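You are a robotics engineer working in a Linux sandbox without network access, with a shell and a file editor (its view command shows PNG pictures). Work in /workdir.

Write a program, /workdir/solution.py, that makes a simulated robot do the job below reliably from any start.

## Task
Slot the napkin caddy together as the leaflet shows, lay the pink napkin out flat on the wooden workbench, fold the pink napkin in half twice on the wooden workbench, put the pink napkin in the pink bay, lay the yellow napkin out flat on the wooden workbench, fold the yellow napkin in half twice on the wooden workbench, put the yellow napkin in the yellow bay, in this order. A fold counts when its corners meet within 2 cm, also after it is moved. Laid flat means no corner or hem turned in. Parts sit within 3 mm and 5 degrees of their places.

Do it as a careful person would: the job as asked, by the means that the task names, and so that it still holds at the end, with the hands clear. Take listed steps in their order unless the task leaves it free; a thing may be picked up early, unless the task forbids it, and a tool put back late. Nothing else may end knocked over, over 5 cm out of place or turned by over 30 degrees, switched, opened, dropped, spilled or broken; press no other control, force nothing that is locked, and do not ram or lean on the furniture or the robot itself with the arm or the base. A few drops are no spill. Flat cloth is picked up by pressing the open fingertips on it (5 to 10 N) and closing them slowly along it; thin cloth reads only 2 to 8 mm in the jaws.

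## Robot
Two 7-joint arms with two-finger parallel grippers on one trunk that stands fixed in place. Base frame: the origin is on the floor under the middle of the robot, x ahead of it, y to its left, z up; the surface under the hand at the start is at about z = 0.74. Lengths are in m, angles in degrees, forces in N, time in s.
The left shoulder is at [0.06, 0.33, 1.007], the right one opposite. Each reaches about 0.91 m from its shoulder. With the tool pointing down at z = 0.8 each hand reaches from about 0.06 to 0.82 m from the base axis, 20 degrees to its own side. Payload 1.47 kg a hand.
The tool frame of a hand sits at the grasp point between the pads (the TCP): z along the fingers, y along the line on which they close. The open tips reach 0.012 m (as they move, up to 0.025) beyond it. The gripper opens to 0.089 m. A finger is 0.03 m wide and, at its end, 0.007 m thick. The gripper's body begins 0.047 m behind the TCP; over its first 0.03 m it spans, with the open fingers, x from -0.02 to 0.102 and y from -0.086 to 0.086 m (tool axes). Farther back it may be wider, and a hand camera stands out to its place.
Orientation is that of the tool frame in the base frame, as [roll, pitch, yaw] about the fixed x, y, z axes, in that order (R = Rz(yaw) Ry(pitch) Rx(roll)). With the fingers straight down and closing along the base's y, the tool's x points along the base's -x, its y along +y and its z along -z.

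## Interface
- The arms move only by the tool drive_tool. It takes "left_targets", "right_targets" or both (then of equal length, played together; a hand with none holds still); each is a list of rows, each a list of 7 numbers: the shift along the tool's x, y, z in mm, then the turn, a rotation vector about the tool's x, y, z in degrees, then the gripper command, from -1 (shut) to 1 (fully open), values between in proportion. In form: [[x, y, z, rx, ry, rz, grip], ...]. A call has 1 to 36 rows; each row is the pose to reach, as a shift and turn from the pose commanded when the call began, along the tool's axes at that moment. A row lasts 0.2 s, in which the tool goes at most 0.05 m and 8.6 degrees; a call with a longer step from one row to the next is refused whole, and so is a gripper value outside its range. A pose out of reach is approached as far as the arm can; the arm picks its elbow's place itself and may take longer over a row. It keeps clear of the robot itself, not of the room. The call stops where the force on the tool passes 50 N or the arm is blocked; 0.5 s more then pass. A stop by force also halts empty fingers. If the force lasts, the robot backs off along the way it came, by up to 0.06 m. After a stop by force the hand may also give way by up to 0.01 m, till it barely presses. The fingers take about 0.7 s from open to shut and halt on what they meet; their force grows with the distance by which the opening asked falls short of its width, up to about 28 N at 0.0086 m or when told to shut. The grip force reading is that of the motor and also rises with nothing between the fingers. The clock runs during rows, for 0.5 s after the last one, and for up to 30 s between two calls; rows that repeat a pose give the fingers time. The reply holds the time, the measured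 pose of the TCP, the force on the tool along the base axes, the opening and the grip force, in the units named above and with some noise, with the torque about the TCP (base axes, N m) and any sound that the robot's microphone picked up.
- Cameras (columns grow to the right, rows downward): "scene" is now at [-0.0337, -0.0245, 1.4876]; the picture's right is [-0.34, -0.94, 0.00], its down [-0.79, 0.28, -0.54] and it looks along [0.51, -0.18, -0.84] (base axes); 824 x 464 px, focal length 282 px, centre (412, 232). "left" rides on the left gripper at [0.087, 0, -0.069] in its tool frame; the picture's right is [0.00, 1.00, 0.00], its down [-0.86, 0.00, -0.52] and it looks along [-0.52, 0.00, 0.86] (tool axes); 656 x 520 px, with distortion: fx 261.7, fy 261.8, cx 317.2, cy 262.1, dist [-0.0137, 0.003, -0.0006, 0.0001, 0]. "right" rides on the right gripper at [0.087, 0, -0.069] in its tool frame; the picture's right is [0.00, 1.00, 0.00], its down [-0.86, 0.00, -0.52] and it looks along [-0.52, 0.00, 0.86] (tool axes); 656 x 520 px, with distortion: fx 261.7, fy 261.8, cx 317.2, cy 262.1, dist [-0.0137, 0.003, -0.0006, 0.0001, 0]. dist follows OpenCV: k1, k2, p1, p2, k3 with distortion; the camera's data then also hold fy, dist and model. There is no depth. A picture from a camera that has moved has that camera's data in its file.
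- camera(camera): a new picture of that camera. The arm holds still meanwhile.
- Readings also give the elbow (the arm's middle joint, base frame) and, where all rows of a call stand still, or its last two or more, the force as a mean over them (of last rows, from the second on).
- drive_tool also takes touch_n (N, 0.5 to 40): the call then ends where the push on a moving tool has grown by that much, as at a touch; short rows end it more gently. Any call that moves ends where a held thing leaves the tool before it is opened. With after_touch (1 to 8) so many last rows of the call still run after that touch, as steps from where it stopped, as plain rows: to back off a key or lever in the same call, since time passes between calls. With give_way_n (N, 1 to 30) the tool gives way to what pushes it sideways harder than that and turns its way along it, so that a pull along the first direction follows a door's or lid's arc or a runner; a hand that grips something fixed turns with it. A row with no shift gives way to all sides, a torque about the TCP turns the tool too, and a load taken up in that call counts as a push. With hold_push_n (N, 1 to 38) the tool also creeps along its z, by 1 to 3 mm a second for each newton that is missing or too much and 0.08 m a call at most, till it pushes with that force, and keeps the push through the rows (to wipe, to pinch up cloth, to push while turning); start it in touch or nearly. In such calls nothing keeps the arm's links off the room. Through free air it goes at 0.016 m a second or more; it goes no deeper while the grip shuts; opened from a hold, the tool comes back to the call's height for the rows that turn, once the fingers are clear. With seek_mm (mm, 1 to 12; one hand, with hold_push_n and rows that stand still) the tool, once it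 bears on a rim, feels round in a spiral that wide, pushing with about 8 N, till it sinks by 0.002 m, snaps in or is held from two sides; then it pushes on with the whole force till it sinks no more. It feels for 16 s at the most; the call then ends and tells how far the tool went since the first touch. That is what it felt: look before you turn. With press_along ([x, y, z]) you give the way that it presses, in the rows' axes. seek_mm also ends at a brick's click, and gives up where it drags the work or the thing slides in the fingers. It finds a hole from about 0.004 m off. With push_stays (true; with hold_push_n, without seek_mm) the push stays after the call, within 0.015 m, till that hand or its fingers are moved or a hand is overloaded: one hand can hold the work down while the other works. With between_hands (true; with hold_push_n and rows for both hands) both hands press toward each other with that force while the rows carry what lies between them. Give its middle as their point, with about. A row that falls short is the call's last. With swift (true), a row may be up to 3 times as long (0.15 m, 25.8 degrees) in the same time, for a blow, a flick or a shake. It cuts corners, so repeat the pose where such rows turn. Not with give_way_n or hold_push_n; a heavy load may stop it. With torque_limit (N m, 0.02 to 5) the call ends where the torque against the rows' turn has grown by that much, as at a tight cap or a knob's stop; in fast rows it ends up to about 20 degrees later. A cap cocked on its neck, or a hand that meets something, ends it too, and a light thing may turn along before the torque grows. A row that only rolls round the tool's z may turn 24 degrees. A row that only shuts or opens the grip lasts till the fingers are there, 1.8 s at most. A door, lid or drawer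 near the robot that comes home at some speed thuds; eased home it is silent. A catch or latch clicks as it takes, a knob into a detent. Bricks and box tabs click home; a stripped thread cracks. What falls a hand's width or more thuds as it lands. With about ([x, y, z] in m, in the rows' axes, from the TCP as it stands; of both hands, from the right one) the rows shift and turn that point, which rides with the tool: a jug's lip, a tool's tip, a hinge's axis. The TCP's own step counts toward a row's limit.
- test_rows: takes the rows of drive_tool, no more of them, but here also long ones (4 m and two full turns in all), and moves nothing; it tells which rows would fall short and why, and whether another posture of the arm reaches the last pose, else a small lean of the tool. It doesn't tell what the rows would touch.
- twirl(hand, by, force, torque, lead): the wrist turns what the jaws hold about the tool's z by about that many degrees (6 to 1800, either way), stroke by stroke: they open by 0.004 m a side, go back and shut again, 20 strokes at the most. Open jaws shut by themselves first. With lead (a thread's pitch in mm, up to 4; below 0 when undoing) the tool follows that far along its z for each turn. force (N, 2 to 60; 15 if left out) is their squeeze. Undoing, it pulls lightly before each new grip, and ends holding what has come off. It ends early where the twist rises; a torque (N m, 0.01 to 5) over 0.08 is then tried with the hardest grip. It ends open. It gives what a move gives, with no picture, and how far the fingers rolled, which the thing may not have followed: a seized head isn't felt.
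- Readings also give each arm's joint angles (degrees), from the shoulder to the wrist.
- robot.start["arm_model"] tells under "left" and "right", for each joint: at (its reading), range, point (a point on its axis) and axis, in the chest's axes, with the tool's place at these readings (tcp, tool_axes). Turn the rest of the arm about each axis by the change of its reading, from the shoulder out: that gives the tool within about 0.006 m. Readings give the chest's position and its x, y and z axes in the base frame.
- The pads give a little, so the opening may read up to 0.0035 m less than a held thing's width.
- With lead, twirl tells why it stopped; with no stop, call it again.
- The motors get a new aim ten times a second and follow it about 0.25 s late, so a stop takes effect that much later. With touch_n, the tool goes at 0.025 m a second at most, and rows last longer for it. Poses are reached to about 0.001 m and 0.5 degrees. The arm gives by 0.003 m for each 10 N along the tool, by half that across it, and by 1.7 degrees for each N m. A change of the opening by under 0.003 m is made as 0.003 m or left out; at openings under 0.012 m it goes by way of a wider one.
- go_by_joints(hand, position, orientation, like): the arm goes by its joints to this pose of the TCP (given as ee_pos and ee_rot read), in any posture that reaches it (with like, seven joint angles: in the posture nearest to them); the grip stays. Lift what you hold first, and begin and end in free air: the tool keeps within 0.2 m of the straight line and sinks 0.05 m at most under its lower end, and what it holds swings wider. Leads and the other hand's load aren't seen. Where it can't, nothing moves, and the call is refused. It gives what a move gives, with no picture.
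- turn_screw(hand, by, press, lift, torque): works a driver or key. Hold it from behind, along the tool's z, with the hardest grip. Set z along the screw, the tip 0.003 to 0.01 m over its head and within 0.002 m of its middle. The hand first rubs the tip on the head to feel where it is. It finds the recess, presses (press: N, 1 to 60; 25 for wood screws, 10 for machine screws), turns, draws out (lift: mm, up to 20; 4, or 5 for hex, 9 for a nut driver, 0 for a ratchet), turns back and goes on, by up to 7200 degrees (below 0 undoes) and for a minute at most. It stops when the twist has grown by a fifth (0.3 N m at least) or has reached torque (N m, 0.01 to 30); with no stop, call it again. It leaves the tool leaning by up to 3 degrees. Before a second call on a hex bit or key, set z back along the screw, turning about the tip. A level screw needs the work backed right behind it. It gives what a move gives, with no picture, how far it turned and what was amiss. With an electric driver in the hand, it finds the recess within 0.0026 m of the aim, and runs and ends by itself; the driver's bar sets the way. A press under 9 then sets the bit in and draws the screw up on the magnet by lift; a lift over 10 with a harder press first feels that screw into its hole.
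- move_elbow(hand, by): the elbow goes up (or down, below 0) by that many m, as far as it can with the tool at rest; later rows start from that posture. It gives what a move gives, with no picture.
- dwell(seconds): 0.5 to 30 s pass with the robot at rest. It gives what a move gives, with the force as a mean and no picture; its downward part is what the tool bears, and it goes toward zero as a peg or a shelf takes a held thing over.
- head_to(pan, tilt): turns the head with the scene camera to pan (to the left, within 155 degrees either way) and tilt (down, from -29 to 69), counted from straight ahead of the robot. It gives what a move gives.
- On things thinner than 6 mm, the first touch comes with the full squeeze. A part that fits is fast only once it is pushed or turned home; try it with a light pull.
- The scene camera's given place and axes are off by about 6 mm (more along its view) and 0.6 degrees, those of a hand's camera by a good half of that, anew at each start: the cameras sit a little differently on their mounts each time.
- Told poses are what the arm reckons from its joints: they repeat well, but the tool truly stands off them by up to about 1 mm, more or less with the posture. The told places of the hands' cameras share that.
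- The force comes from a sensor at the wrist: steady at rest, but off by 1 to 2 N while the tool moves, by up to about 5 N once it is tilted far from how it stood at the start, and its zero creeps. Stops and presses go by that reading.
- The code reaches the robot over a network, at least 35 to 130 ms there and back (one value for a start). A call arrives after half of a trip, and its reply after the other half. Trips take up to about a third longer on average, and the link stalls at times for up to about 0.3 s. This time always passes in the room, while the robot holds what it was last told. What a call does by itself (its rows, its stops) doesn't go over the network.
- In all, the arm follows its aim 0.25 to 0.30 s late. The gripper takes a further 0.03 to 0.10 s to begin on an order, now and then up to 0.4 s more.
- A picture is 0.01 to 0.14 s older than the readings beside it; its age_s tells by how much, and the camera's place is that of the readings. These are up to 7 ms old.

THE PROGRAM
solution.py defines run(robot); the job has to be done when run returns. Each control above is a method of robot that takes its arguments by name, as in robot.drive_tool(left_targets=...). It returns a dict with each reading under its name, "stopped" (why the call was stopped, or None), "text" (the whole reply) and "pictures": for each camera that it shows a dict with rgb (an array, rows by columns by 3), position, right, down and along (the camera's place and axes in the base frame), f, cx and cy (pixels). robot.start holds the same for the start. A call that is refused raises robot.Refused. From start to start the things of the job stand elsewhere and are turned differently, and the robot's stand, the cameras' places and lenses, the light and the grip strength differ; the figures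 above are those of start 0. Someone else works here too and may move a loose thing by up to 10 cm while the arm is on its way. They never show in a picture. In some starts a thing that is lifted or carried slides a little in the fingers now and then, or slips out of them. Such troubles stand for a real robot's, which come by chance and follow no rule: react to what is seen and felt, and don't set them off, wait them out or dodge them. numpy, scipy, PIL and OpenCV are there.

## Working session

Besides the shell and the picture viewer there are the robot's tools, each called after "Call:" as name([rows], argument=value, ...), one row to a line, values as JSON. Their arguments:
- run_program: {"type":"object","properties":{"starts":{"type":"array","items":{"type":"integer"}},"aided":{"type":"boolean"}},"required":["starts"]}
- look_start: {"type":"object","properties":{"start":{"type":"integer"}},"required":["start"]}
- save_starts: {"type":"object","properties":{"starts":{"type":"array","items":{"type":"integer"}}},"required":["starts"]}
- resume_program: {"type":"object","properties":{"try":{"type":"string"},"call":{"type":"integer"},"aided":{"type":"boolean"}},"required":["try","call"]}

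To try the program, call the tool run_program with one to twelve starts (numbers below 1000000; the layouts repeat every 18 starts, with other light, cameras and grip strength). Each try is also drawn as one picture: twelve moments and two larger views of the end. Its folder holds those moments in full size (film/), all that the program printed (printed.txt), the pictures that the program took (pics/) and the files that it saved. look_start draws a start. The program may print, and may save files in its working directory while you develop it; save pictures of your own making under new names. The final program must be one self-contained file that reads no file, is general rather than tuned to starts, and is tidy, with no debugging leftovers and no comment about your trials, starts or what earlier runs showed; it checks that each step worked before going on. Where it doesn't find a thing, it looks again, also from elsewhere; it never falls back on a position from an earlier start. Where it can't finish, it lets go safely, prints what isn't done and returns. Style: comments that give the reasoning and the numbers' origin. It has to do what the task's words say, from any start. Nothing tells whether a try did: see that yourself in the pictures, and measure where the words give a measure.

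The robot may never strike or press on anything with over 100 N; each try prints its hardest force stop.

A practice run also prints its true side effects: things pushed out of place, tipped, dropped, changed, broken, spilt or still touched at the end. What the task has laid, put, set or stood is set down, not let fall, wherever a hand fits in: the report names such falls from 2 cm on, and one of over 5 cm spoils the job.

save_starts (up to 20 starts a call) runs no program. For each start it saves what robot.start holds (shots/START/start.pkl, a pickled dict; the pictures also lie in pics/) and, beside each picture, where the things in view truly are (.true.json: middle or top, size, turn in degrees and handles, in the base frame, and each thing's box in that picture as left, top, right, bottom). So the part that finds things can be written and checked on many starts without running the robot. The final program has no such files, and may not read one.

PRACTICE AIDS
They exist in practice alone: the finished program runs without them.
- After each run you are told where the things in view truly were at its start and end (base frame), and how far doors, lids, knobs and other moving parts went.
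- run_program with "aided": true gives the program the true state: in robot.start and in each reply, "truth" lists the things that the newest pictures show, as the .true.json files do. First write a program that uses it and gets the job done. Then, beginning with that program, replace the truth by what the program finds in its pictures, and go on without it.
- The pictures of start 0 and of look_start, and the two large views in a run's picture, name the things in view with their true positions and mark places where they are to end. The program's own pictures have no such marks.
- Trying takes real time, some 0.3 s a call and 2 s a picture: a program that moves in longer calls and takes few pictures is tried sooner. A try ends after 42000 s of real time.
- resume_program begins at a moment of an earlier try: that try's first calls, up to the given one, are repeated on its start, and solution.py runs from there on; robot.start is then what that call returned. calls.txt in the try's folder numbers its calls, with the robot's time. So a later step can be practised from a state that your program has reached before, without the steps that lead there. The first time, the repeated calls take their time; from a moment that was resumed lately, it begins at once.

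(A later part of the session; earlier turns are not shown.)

```bash
cd /workdir; wc -l dev/p*.py dev/dbg.py; grep -E 'NOTE|GRIP|caught|FAILED' runs/062_start1/log.txt | cut -c1-250
```

```text
   180 dev/p1_core.py
   128 dev/p2_camera.py
    93 dev/p3_hands.py
   180 dev/p4_shapes.py
    53 dev/p4b_stray.py
   492 dev/p5_assembly.py
   188 dev/p6_outline.py
   286 dev/p7_cloth.py
   490 dev/p7_flatten.py
   270 dev/p8_fold.py
    38 dev/p9_run.py
    60 dev/dbg.py
  2458 total
[  204   83.8 c49] GRIP side right 180 0
[  269  110.9 c64] caught [0. 0. 0.] [-0.33 -0.53  0.14] -0.0022 5.27 0.024664824213439827
[  341  138.8 c83] GRIP side right 0 0
[  377  157.6 c92] NOTE DROP side right t 0.44 [ 0.482 -0.351] False
[  377  157.6 c92] NOTE stood False right [ 0.4771 -0.2908  0.7996]
[  404  170.1 c103] NOTE stray side v22 0.94 [ 0.4869 -0.3501  0.7642] [177.3  -1.5   0. ] [([0.473, -0.378, 0.764], -90.0, 0), ([0.484, -0.351, 0.764], 87.0, 0)]
[  404  170.1 c103] GRIP side right 0 0
[  467  202.4 c120] NOTE stray side v26 0.94 [ 0.4868 -0.3502  0.7639] [177.5  -1.3   0. ] [([0.473, -0.378, 0.764], -90.0, 0), ([0.484, -0.351, 0.764], 87.0, 0)]
[  467  202.4 c120] GRIP side right 0 0
[  536  235.4 c137] NOTE stray side v30 0.94 [ 0.4868 -0.35    0.7645] [177.5  -1.3   0. ] [([0.473, -0.378, 0.764], -90.0, 0), ([0.484, -0.351, 0.764], 87.0, 0)]
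[  536  235.4 c137] GRIP side right 0 0
[  605  267.6 c154] NOTE stray side v34 0.95 [ 0.487  -0.3506  0.7641] [177.6  -1.3   0. ] [([0.473, -0.378, 0.764], -90.0, 0), ([0.484, -0.351, 0.764], 87.0, 0)]
[  605  267.6 c154] GRIP side right 0 0
[  672  298.9 c171] NOTE stray side v38 0.95 [ 0.4868 -0.3507  0.7641] [177.6  -1.2   0. ] [([0.473, -0.378, 0.764], -90.0, 0), ([0.484, -0.351, 0.764], 87.0, 0)]
[  673  298.9 c171] GRIP side right 0 0
[  741  331.6 c188] NOTE stray side v42 0.95 [ 0.4868 -0.3507  0.7637] [177.6  -1.2   0. ] [([0.473, -0.378, 0.764], -90.0, 0), ([0.484, -0.351, 0.764], 87.0, 0)]
[  741  331.6 c188] GRIP side right 0 0
[  805  363.0 c205] NOTE stray side v46 0.95 [ 0.4869 -0.3508  0.7638] [177.5  -1.4   0. ] [([0.473, -0.378, 0.764], -90.0, 0), ([0.484, -0.351, 0.764], 87.0, 0)]
[  805  363.0 c205] GRIP side right 0 0
[  870  394.6 c222] NOTE stray side v50 0.95 [ 0.487  -0.3507  0.764 ] [177.5  -1.2   0. ] [([0.473, -0.378, 0.764], -90.0, 0), ([0.484, -0.351, 0.764], 87.0, 0)]
[  870  394.6 c222] GRIP side right 0 0
[  937  426.5 c239] NOTE stray side v54 0.95 [ 0.4869 -0.3506  0.7643] [177.5  -1.3   0. ] [([0.473, -0.378, 0.764], -90.0, 0), ([0.484, -0.351, 0.764], 87.0, 0)]
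[  937  426.5 c239] GRIP side right 0 0
[ 1012  458.8 c256] NOTE stray side v58 0.95 [ 0.4871 -0.3506  0.7641] [177.6  -1.2   0. ] [([0.473, -0.378, 0.764], -90.0, 0), ([0.484, -0.351, 0.764], 87.0, 0)]
[ 1012  458.8 c256] GRIP side right 0 0
[ 1052  479.0 c266] NOTE FAILED the side could not be fitted
```

```bash
cd /workdir; grep -E 'NOTE|GRIP|caught|FAILED' runs/062_start5/log.txt | cut -c1-250; cat runs/062_start1/printed.txt | tail -20; cat runs/062_start5/printed.txt | tail
```

```text
[  187   78.7 c49] GRIP side right 180 0
[  232   97.8 c58] NOTE DROP side right t 0.79 [ 0.477 -0.376] False
[  232   97.8 c58] NOTE stood False right [ 0.4739 -0.343   0.8004]
[  271  114.8 c70] NOTE stray side v19 0.96 [ 0.484  -0.4183  0.753 ] [-177.7    1.6  118.9] [([0.487, -0.417, 0.753], -88.0, 61), ([0.485, -0.45, 0.762], 92.0, 0)]
[  271  114.8 c70] NOTE upright right 1
[  334  146.1 c86] NOTE stray side v23 0.96 [ 0.4915 -0.4177  0.7534] [ 2.   1.6 62.8] [([0.487, -0.417, 0.753], -88.0, 62), ([0.485, -0.452, 0.762], 92.0, 0)]
[  334  146.1 c86] NOTE upright right -1
[  532  251.1 c133] NOTE stray side v36 0.95 [ 0.4914 -0.4176  0.7533] [ 1.9  1.7 63.7] [([0.487, -0.417, 0.753], -88.0, 62), ([0.485, -0.452, 0.762], 92.0, 0)]
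[  532  251.1 c133] NOTE upright right -1
[  745  355.7 c180] NOTE stray side v49 0.96 [ 0.491  -0.4174  0.7525] [ 1.9  1.4 63.2] [([0.487, -0.417, 0.753], -88.0, 62), ([0.486, -0.452, 0.762], 92.0, 0)]
[  745  355.7 c180] NOTE upright right -1
[  956  460.4 c227] NOTE stray side v62 0.95 [ 0.4911 -0.4174  0.7524] [-178.1   -1.5  116.6] [([0.487, -0.417, 0.753], -88.0, 63), ([0.486, -0.452, 0.762], 92.0, 0)]
[  956  460.4 c227] NOTE upright right 1
[ 1171  564.6 c274] NOTE stray side v75 0.95 [ 0.484  -0.4176  0.7528] [-178.     1.6  116.5] [([0.487, -0.417, 0.753], -88.0, 63), ([0.486, -0.452, 0.762], 92.0, 0)]
[ 1171  564.6 c274] NOTE upright right -1
[ 1380  665.3 c321] NOTE stray side v88 0.96 [ 0.4839 -0.4173  0.7529] [ 1.9 -1.6 64. ] [([0.487, -0.416, 0.753], -88.0, 63), ([0.488, -0.452, 0.762], 92.0, 0)]
[ 1380  665.3 c321] NOTE upright right -1
[ 1599  768.2 c368] NOTE stray side v101 0.95 [ 0.4837 -0.4171  0.7529] [ 1.9 -1.6 65.1] [([0.487, -0.416, 0.753], -88.0, 63), ([0.488, -0.452, 0.762], 92.0, 0)]
[ 1599  768.2 c368] NOTE upright right -1
[ 1679  803.8 c382] NOTE FAILED dev time limit
```

```bash
cd /workdir; cat dev/p1_core.py dev/p3_hands.py
```

```text
import itertools

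import cv2
import numpy as np
from scipy import ndimage
from scipy.optimize import least_squares
from scipy.spatial import cKDTree
from scipy.spatial.transform import Rotation

HANDS = ("left", "right")
SHOULDER = {"left": np.array([0.06, 0.33]), "right": np.array([0.06, -0.33])}
FULL_GAP = 0.089                            # the gripper's widest opening
TIP_REACH = 0.025                           # beyond the TCP, at all openings up to 0.04
CAMERA_IN_TOOL = np.array([0.087, 0.0, -0.069])
FINGERS_DOWN = np.diag([-1.0, 1.0, -1.0])   # tool axes at yaw 0: the camera is on the robot's side
KEEP = np.nan                               # in a pose: leave this number as it is


class Failed(Exception):
    """A step that could not be done; the message says which."""


def unit(v):
    return np.asarray(v, float) / max(np.linalg.norm(v), 1e-12)


def heading(v):
    return np.degrees(np.arctan2(v[1], v[0]))


def direction(degrees):
    return np.array([np.cos(np.radians(degrees)), np.sin(np.radians(degrees))])


def wrap(degrees, period=360.0):
    return (degrees + period / 2) % period - period / 2


def turn_z(degrees):
    return Rotation.from_euler("z", degrees, degrees=True).as_matrix()


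def pose(xy=(KEEP, KEEP), z=KEEP, yaw=KEEP, pitch=KEEP, roll=KEEP, gap=KEEP):
    """A hand's pose as 7 numbers. Yaw is not wrapped, so that it also tells the wrist's winding;
    pitch leans the fingers to the camera's side, roll along the closing line; gap 0 is shut."""
    return np.array([xy[0], xy[1], z, yaw, pitch, roll, gap], float)


def tool_axes(q):
    return Rotation.from_euler("ZYX", [q[3], q[4], -q[5]], degrees=True).as_matrix() @ FINGERS_DOWN


def tip_reach(gap):
    """How far the fingertips stand out beyond the TCP, measured by touching the bench."""
    return np.interp(gap, (0, 0.02, 0.04, 0.06, FULL_GAP), (0.0247, 0.0257, 0.0242, 0.0214, 0.0122))


def wrist_middle(hand, xy):
    """The yaw at which the last joint is in the middle of its range: camera away from the shoulder."""
    return heading(np.asarray(xy[:2]) - SHOULDER[hand]) + (180.0 if hand == "left" else -180.0)


class Arms:
    """Moves the hands through poses in the base frame and keeps the newest readings."""

    def __init__(self, robot):
        self.robot = robot
        self.reading = robot.start if "left_ee_pos" in robot.start else robot.dwell(seconds=0.5)
        self.gap = {h: self.opening(h) * (self.opening(h) > 0.012) for h in HANDS}
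        self.aim = {h: self.at(h) for h in HANDS}

    def opening(self, hand):
        return self.reading[hand + "_opening"]

    def force(self, hand):
        return np.array(self.reading.get(hand + "_mean force", self.reading[hand + "_contact_force"]))

    def push(self, hands, newtons):
        """What hands that are in free air now will read when they press down so hard: the zero creeps by up to 3 N."""
        return newtons + float(np.clip(np.mean([self.force(h)[2] for h in hands]), 1 - newtons, 4))

    def torque(self, hand):
        return np.array(self.reading[hand + "_ft_torque"])

    def axes(self, hand):
        return Rotation.from_euler("xyz", self.reading[hand + "_ee_rot"], degrees=True).as_matrix()

    def at(self, hand):
        """The measured pose, with the yaw unwrapped by the last joint's angle."""
        place = np.array(self.reading[hand + "_ee_pos"])
        yaw, pitch, roll = Rotation.from_matrix(self.axes(hand) @ FINGERS_DOWN).as_euler("ZYX", degrees=True)
        wrist = self.reading[hand + "_joint angles"][6]
        near = wrist_middle(hand, place) + (wrist if hand == "left" else -wrist)
        return pose(place, place[2], near + wrap(yaw - near), pitch, -roll, self.gap[hand])

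    def arrived(self, hand, planned=None):
        """Keeps track of the commanded pose, from which rows count. The tool lands up to 0.5 mm and
        0.25 degrees beside it, anew each time, so the readings only correct it by a third."""
        self.aim[hand] = self.at(hand)
        if planned is not None:
            off = self.aim[hand] - planned
            if np.abs(off[:3]).max() < 0.0015 and np.abs(off[3:6]).max() < 0.7:
                self.aim[hand] = planned + off / 3

    def rows(self, hand, poses):
        origin, axes = self.aim[hand][:3], tool_axes(self.aim[hand])
        return [[*(axes.T @ (q[:3] - origin) * 1000),
                 *Rotation.from_matrix(axes.T @ tool_axes(q)).as_rotvec(degrees=True),
                 float(np.clip(2 * q[6] / FULL_GAP - 1, -1, 1))] for q in poses]

    def sample(self, paths, step, turn):
        """Cuts the hands' paths into rows that are played together. The gap changes at the
        start of a leg, since in-between openings under 12 mm make the fingers open again."""
        last = {h: self.aim[h] for h in paths}
        samples = {h: [] for h in paths}
        for leg in zip(*paths.values()):
            goal = {h: np.where(np.isnan(q), last[h], q) for h, q in zip(paths, leg)}
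            change = [goal[h] - last[h] for h in paths]
            count = max(max(np.linalg.norm(d[:3]) / step, np.linalg.norm(d[3:6]) / turn) for d in change)
            count = max(1, int(np.ceil(count - 1e-6)))
            for h in paths:
                part = np.linspace(last[h], goal[h], count + 1)[1:]
                part[:, 6] = goal[h][6]
                samples[h].extend(part)
            last = goal
        return samples

    def move(self, paths, step=0.04, turn=7.0, again=True, **options):
        """Plays {hand: [poses]}; step and turn are per row of 0.2 s. Returns why it stopped, or None."""
        rest = paths
        while all(rest.values()):
            # A call has 36 rows. The rest is cut anew, since a hand may have fallen short.
            samples = self.sample(rest, step, turn)
            part, rest = {h: samples[h][:36] for h in paths}, {h: samples[h][36:] for h in paths}
            self.reading = self.robot.drive_tool(**{h + "_targets": self.rows(h, part[h]) for h in paths}, **options)
            for h in paths:
                self.gap[h] = part[h][-1][6]
                self.arrived(h, None if self.reading["stopped"] else part[h][-1])
            if self.reading["stopped"]:
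                return self.reading["stopped"]
        # After a press the commanded pose lies some mm inside the work, so the next move falls short once.
        ends = {h: [samples[h][-1]] for h in paths}
        if again and not options and any(np.linalg.norm(self.aim[h][:3] - ends[h][0][:3]) > 0.003 for h in paths):
            return self.move(ends, again=False)
        return None

    def go(self, hand, *poses, **options):
        return self.move({hand: poses}, **options)

    def shift(self, hand, by, **options):
        goal = self.aim[hand].copy()
        goal[:3] += by
        return self.go(hand, goal, **options)

    def still(self, gaps, **options):
        """Rows that stand still and only set the gaps: {hand: [gap, ...]}."""
        rows = {h + "_targets": [[0] * 6 + [float(np.clip(2 * g / FULL_GAP - 1, -1, 1))] for g in gaps[h]] for h in gaps}
        self.reading = self.robot.drive_tool(**rows, **options)
        for h in gaps:
            self.gap[h] = self.aim[h][6] = gaps[h][-1]
            self.arrived(h, None if options else self.aim[h])
        return self.reading["stopped"]

    def swing(self, hand, goal):
        """To a pose by the joints, elbow straight up. Rows alone let the elbow wander, and near the
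        shoulder that can leave the first joint at its end."""
        mirror = 1 if hand == "right" else -1
        like = [mirror * heading(goal[:2] - SHOULDER[hand]), 20, 0, 100, 0, 70, mirror * (wrist_middle(hand, goal) - goal[3])]
        turn = Rotation.from_matrix(tool_axes(goal)).as_euler("xyz", degrees=True)
        try:
            self.reading = self.robot.go_by_joints(hand=hand, position=goal[:3].tolist(), orientation=turn.tolist(), like=like)
            self.arrived(hand, np.append(goal[:6], self.gap[hand]))
        except self.robot.Refused:
            self.go(hand, goal)

    def rest(self, seconds=0.5):
        self.reading = self.robot.dwell(seconds=seconds)

    def picture(self, camera):
        return self.robot.camera(camera=camera)["pictures"][camera]


BENCH = 0.74
TRAVEL_Z = 0.93             # a board in the hand then clears the divider's top (0.848) by 15 mm
PARKING = {"left": pose((0.27, 0.47), 1.0, 110.0, 0, 0), "right": pose((0.27, -0.55), 1.0, -110.0, 0, 0)}


def other(hand):
    return HANDS[hand == "left"]


def reach_left(hand, q):
    """Metres of reach to spare. From the arm model: the wrist's centre is 0.247 behind the TCP and
    0.076 beside the tool's axis, and upper arm and forearm span 0.645."""
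    along = tool_axes(q)[:, 2]
    wrist = q[:3] - 0.247 * along - [*SHOULDER[hand], 1.007]
    return 0.645 - np.hypot(np.linalg.norm(wrist - (wrist @ along) * along) - 0.076, wrist @ along)


def room_left(hand, q):
    """Metres to spare toward the shoulder: the elbow folds no further than to 0.18 from it at the
    bench's level, and to 0.12 at 0.3 above."""
    wrist = q[:2] - 0.247 * tool_axes(q)[:2, 2]
    return np.linalg.norm(wrist - SHOULDER[hand]) - np.interp(q[2], (0.766, 1.05), (0.18, 0.12))


def reachable(hand, q, room=0.005):
    return reach_left(hand, q) > 0.008 and room_left(hand, q) > room and abs(q[3] - wrist_middle(hand, q)) < 168


def wound(hand, xy, yaw, period=360.0):
    """Of the yaws that differ by whole periods, the one that leaves the wrist most room."""
    middle = wrist_middle(hand, xy)
    return middle + wrap(yaw - middle, period)


def pose_of(hand, tool, gap=0.0):
    """The pose in which a hand's tool has that frame."""
    yaw, pitch, roll = Rotation.from_matrix(tool.axes @ FINGERS_DOWN).as_euler("ZYX", degrees=True)
    return pose(tool.xy, tool.origin[2], wound(hand, tool.xy, yaw), pitch, -roll, gap)


def look_pose(hand, xy, height, yaw, pitch=13.0):
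    """The camera above a place, or as near to that as the arm gets. Leaning by 13 degrees puts
    the place in the middle of that part of the picture which the fingers leave free."""
    q = pose(xy, BENCH + height, yaw, pitch, 0, FULL_GAP)
    q[:3] -= tool_axes(q) @ CAMERA_IN_TOOL
    while reach_left(hand, q) < 0.015:
        q[:2] += 0.01 * unit(SHOULDER[hand] - q[:2])
    while room_left(hand, q) < 0.01:
        q[0] += 0.01
    return q


class Worker(Arms):
    """The arms with their cameras, and what has been learnt about the bench so far."""

    def __init__(self, robot):
        super().__init__(robot)
        self.mounts = {camera: np.zeros(6) for camera in (*HANDS, "scene")}
        self.parked = set()
        self.caddy = None
        self.last_seen = {}
        self.astray = None          # where a part left the hand short of its seat

    def tool(self, hand):
        return Frame(self.at(hand)[:3], self.axes(hand))

    def view(self, camera):
        return View(self.picture(camera), camera, self.mounts[camera])

    def travel(self, goals, height=TRAVEL_Z):
        """Empty hands go up, across and down to {hand: pose}."""
        self.parked -= set(goals)
        far = [h for h, q in goals.items() if np.linalg.norm(q[:2] - self.aim[h][:2]) > 0.1 or abs(q[3] - self.aim[h][3]) > 40]
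        low = [h for h in goals if self.aim[h][2] < (height if h in far else min(height, goals[h][2])) - 0.01]
        if low:
            self.move({h: [pose(z=height)] for h in low})
        for h in far:
            self.swing(h, np.where(np.arange(7) == 2, max(height, goals[h][2]), goals[h]))
        return self.move({h: [pose(q, max(q[2], self.aim[h][2]), *q[3:]), q, q] for h, q in goals.items()})

    def park(self, *hands):
        goals = {h: PARKING[h] for h in hands if h not in self.parked}
        if goals:
            self.travel(goals)
            self.parked |= set(goals)

    def look(self, hand, xy, height, yaw, pitch=13.0):
        """A picture from above a place, with the other hand out of the way."""
        self.park(other(hand))
        self.travel({hand: look_pose(hand, xy, height, yaw, pitch)})
        return self.view(hand)
```

```bash
cd /workdir; sed -n 1,260p dev/p5_assembly.py
```

```text
BENCH_MIDDLE, BENCH_HALF = (0.55, -0.2), np.array([0.4, 0.8])      # all that the arms can work on
LOOKOUTS = [("right", (0.5, -0.3)), ("left", (0.5, 0.1)), ("right", (0.45, -0.65))]
CLEARANCE = 0.052           # a carried part's underside above the base: 20 mm over the sides, as it may slide down
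OVER_PARTS = 0.89           # fingertips reach 0.025 lower, and the tallest part stands up to 0.848


def nearer_hand(xy):
    return min(HANDS, key=lambda h: np.linalg.norm(SHOULDER[h] - xy[:2]))


def places_to_try(worker, shape, last=None):
    """Where a thing may be: where it last was, else as the head sees it, else as the hands see it from high up."""
    if last is not None:
        yield last
    worker.park(*HANDS)
    yield search(worker.view("scene"), shape, BENCH_MIDDLE, BENCH_HALF, 0.005)[0]
    for hand, xy in LOOKOUTS:
        found, score = search(worker.look(hand, xy, 0.42, wound(hand, xy, 180)), shape, xy, np.array([0.35, 0.5]))
        if score > 0.5:
            yield found


def from_above(worker, frame, height, hand=None):
    """A picture of a thing with its length across the picture, where the lens sees farthest."""
    hand = hand or nearer_hand(frame.xy)
    return worker.look(hand, frame.xy, height, wound(hand, frame.xy, frame.yaw + 90, 180))


def base_in(view, guess):
    """The base as this picture shows it, or None. It is searched for anew if it isn't at the guess."""
    for attempt in range(2):
        frame, points = fit(view, BASE, guess)
        # Of 316 edge points, a hand with a part in it still leaves over 120 in view, on both bays.
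        # Half are on the cross edges, which alone tell whether the base is shifted along its length.
        x, y = points[:, :2].T
        if len(points) > 110 and min((x > 0).sum(), (x < 0).sum()) > 25 and (np.abs(y) < 0.0805).sum() > 45:
            return frame
        if attempt == 0:
            guess, _ = search(view, BASE, guess.xy, 0.32)
    return None


def find_caddy(worker, hand=None):
    for guess in places_to_try(worker, BASE, worker.caddy):
        view = from_above(worker, guess, 0.3, hand)
        found = base_in(view, guess)
        if found is not None:
            worker.caddy = found
            return view
    raise Failed("the caddy's base was not found")


def calibrate_cameras(worker):
    """Each hand looks at the base from several sides and heights, also off its middle, or a turn of the
    camera could not be told from a turn of the base. If it is moved meanwhile, the pictures disagree."""
    plan = {"left": ((-0.12, 0.1, 90, 0.32), (0.12, 0.12, 90, 0.32), (0, 0, 90, 0.18), (0, 0.05, 15, 0.3), (0, 0.15, 185, 0.28)),
            "right": ((0.12, 0, -90, 0.3), (-0.12, 0, -90, 0.3), (0, 0, -90, 0.18), (0, -0.12, -180, 0.28), (0, 0, -270, 0.28))}
    for _ in range(3):
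        find_caddy(worker)
        views = [worker.look(hand, worker.caddy.xy + [x, y], height, yaw) for hand in HANDS for x, y, yaw, height in plan[hand]]
        base, mounts, strain = calibrate(views, worker.caddy)
        log('CAL', base.origin, base.yaw, mounts, strain)
        if strain < 1.5:
            worker.mounts.update(mounts)
            worker.caddy = Frame.level(base.xy, BASE_Z, base.yaw)
            return
    raise Failed("the hand cameras could not be calibrated")


def side_in(view, guess, *doubt):
    """A side turned so that its grooves are toward its frame's +y, and the edge points that bear it out."""
    return max((fit(view, SIDE, guess.nudged([0, 0, 0, 0, 0, turn]), *doubt) for turn in (0, 180)), key=lambda found: len(found[1]))


def find_side(worker):
    """A side that stands beside the base, or None."""
    for guess in places_to_try(worker, SIDE, worker.last_seen.get(SIDE)):
        view = from_above(worker, guess, 0.28)
        frame, points = side_in(view, search(view, SIDE, guess.xy, 0.3, 0.003)[0])
        log('side', frame.origin, frame.yaw, len(points))
        if len(points) > 0.65 * len(SIDE.edges) and abs(worker.caddy.into(frame.origin)[1]) > SIDE_Y + 0.01:
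            worker.last_seen[SIDE] = frame
            return frame
    return None


def board_in(view, shape, guess, reach):
    """A board that stands in its tray near the guess, or None. Both faces of its top must show
    farther out than the cleats that hold it, which would else pass for a board."""
    frame, _ = fit(view, shape, guess, reaches=(reach, 0.005, 0.003))
    top = edge_hits(view, shape, frame, 0.003)[0]
    top = top[(top[:, 2] > 0) & (np.abs(top[:, 0]) > 0.04)]
    log(shape.name, frame.origin, frame.yaw, (top[:, 1] > 0).sum(), (top[:, 1] < 0).sum())
    return frame if min((top[:, 1] > 0).sum(), (top[:, 1] < 0).sum()) > 6 else None


def find_board(worker, shape):
    """The divider, or the nearer of the end boards that are left in the tray, or None."""
    for guess in places_to_try(worker, DIVIDER, worker.last_seen.get(DIVIDER)):
        xy = guess.xy - [BOARD_PITCH, 0]
        hand = nearer_hand(xy)
        inward = 90 if hand == "left" else -90          # the camera leads, which saves reach
        view = worker.look(hand, xy, 0.34, inward)
        tray, score = search(view, BOARD_TRAY, xy, 0.25)
        log('tray', tray.origin, tray.yaw, score)
        if score < 0.65:
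            continue
        slots = [tray.nudged([1000 * BOARD_PITCH * k, 0, 0, 0, 0, 90]) for k in (-1, 0, 1)]
        worker.last_seen[DIVIDER] = slots[2]
        for slot in slots[2:] if shape is DIVIDER else slots[:2]:
            view = worker.look(hand, slot.xy, 0.27, inward + wrap(slot.yaw - 90, 180))
            frame = board_in(view, shape, slot, 0.018)
            if frame is not None:
                return frame
    return None


def find_stray(worker, shape, near, unlikely):
    """A part that stands or lies anywhere near a frame, or None. Three viewpoints give its height and slope."""
    hand = nearer_hand(near.xy)
    yaw = wound(hand, near.xy, near.yaw + 90, 180)
    views = [worker.look(hand, near.xy + k * (0.1 * direction(yaw) + 0.05 * direction(yaw + 90)), 0.32, yaw, 13 + 17 * k) for k in (1, 0, -1)]
    frame, score = stray_in(views, shape, near, unlikely)
    log('NOTE stray', shape.name, 'v%d' % DBG['n'], round(score, 2), frame.out([0, 0, shape.height / 2]), Rotation.from_matrix(frame.axes).as_euler('ZYX', degrees=True).round(1), [(x['centre'], x['yaw'], x['tilt']) for x in TRS('caddy ' + shape.name)])
    if score < 0.35:                # the tray's rim, which looks most like a board, gets up to 0.3
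        return None
    return side_in(views[1], frame, (8, 3, 1, 0, 0.3, 1))[0] if shape is SIDE and not lies(frame) else frame


def lies(frame):
    return frame.axes[2, 2] < 0.7


def grip_pose(hand, shape, frame, flip, pitch, gap=0.0):
    """Over a part's middle, with the fingertips 20 mm down its faces."""
    return pose(frame.xy, frame.origin[2] + shape.height + 0.005, wound(hand, frame.xy, frame.yaw + flip), pitch, 0, gap)


def sighting_place(caddy, shape, target, camera_side):
    """Where a held part stands out against the base: a side over the bays, a board with the end
    that is under the camera over the pink one."""
    if shape is SIDE:
        spot = caddy.out(caddy.into(target.origin) * [1, 0.6, 1])
    else:
        spot = caddy.out([-0.07, 0, 0]) - 0.06 * np.append(unit(camera_side[:2]), 0)
    return Frame(spot + [0, 0, CLEARANCE], target.axes)


def choose_grip(caddy, shape, source, places):
    """The place (a function of the base's frame), hand, way round and lean with which
    the arm reaches all it has to, as upright as may be. None if there is no such grip."""
    options = []
    for place, hand, flip, pitch in itertools.product(places, HANDS, (0, 180), (0, 10, 20, 30, 40, 50)):
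        target = place(caddy)
        sighted = sighting_place(caddy, shape, target, -direction(target.yaw + flip))
        poses = [grip_pose(hand, shape, frame, flip, pitch) for frame in (source, sighted, target)]
        if all(reachable(hand, pose(q, z, *q[3:]), 0.04) for q in poses for z in (q[2], TRAVEL_Z)):
            winding = max(abs(q[3] - wrist_middle(hand, q)) for q in poses)
            spare = min(reach_left(hand, q) for q in poses)
            cost = pitch + np.abs(np.diff([q[3] for q in poses])).sum() / 4 + winding / 20 - 200 * min(spare, 0.05)
            options.append((cost, len(options), (place, hand, flip, pitch)))
    return min(options)[2] if options else None


class Carried:
    """A rigid part in a hand, whose jaws are shut on a span of it."""

    def __init__(self, worker, hand, shape, frame, span):
        self.worker, self.hand, self.shape, self.span = worker, hand, shape, span
        self.seen_at(frame)

    def seen_at(self, frame):
        self.part, self.tool = frame, self.worker.tool(self.hand)

    def frame(self):
        return self.part.carried(self.tool, self.worker.tool(self.hand))

    def held(self):
        return abs(self.worker.opening(self.hand) - self.span + 0.0005) < 0.0035

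    def pose_for(self, frame):
        """The hand's pose that brings the part to a frame."""
        return pose_of(self.hand, self.tool.carried(self.part, frame))

    def bring(self, goal, height):
        height = max(height, goal[2], self.worker.aim[self.hand][2])
        self.worker.go(self.hand, pose(z=height), pose(goal, height, *goal[3:]), goal, goal, goal, step=0.03)
        return self.held()


def grab(worker, hand, shape, frame, grip, span):
    """Feels its way in to a pose and shuts the jaws. Returns the Carried, or None once the hand is back."""
    before = worker.aim[hand].copy()
    worker.go(hand, grip, step=0.01, touch_n=8)
    if np.linalg.norm(worker.aim[hand][:3] - grip[:3]) < 0.011:         # a finger that lands on the part stops sooner
        worker.still({hand: [0, 0]})
        part = Carried(worker, hand, shape, frame, span)
        if part.held():
            return part
    worker.still({hand: [grip[6]]})
    worker.go(hand, before)
    return None


def take_part(worker, hand, shape, frame, flip, pitch, in_tray):
    """Grips a part that stands level, after one more look if it is in its tray. Returns the Carried, or None."""
    worker.park(other(hand))
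    grip = grip_pose(hand, shape, frame, flip, pitch, 0.03)
    worker.travel({hand: pose(grip, OVER_PARTS, *grip[3:])})
    if in_tray and shape is SIDE:
        frame, points = fit(worker.view(hand), SIDE, frame)
        frame = frame if len(points) > 90 else None
    elif in_tray:
        frame = board_in(worker.view(hand), shape, frame, 0.008)
    if frame is None:
        return None
    grip = grip_pose(hand, shape, frame, flip, pitch, 0.03)
    worker.go(hand, pose(grip, OVER_PARTS, *grip[3:]))
    part = grab(worker, hand, shape, frame, grip, shape.thickness)
    if part:
        worker.shift(hand, [0, 0, 0.02], step=0.01)
    return part


def sight(part, place):
    """Measures the held part and the base in one picture, so that the camera's own error drops out."""
    worker, hand, shape = part.worker, part.hand, part.shape
    model = SIDE if shape is SIDE else board_shape(shape.name, shape.height, "teal" if shape is DIVIDER else "wood on pink")
    for _ in range(4):
        target = place(worker.caddy)
        camera_side = tool_axes(part.pose_for(target))[:, 0]
        goal = part.pose_for(sighting_place(worker.caddy, shape, target, camera_side))
        if not part.held() or not part.bring(goal, 0 if shape is SIDE else TRAVEL_Z):       # nothing tall is in a side's way
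            return False
        view = worker.view(hand)
        base = base_in(view, worker.caddy)
        if base is None:
            worker.go(hand, pose(z=1.02), pose(), pose())
            worker.caddy = base_in(worker.view(hand), worker.caddy) or worker.caddy
            continue
        moved = np.linalg.norm(base.xy - worker.caddy.xy)
        log('base', (worker.caddy.into(base.origin) * 1000).round(2), base.yaw - worker.caddy.yaw)
        worker.caddy = base
        if moved < 0.015:
            # The pads fix a part across its thickness; along them it may have slid.
            doubt = (10, 1, 3, 0, 3, 0.5) if shape is SIDE else (10, 1, 0, 0, 0, 0.5)
            found, points = fit(view, model, part.frame(), doubt, (0.012 if shape is SIDE else 0.006, 0.003, 0.0012))
            log('held', (part.frame().into(found.origin) * 1000).round(2), Rotation.from_matrix(part.frame().axes.T @ found.axes).as_rotvec(degrees=True).round(2), len(points), (np.abs(points[:, 0]) > 0.087).sum())
            if len(points) > 30:
                part.seen_at(found)
            return True
    return False


def caught_ends(shape, off):
    """Which ends of a part land on the rim if it is off by (along, across, across at an end through a
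    turn). Grooves leave 0.5 mm each way; the dowels' round tips guide a hole in from a little farther."""
    ends = np.array([-1, 1])
```

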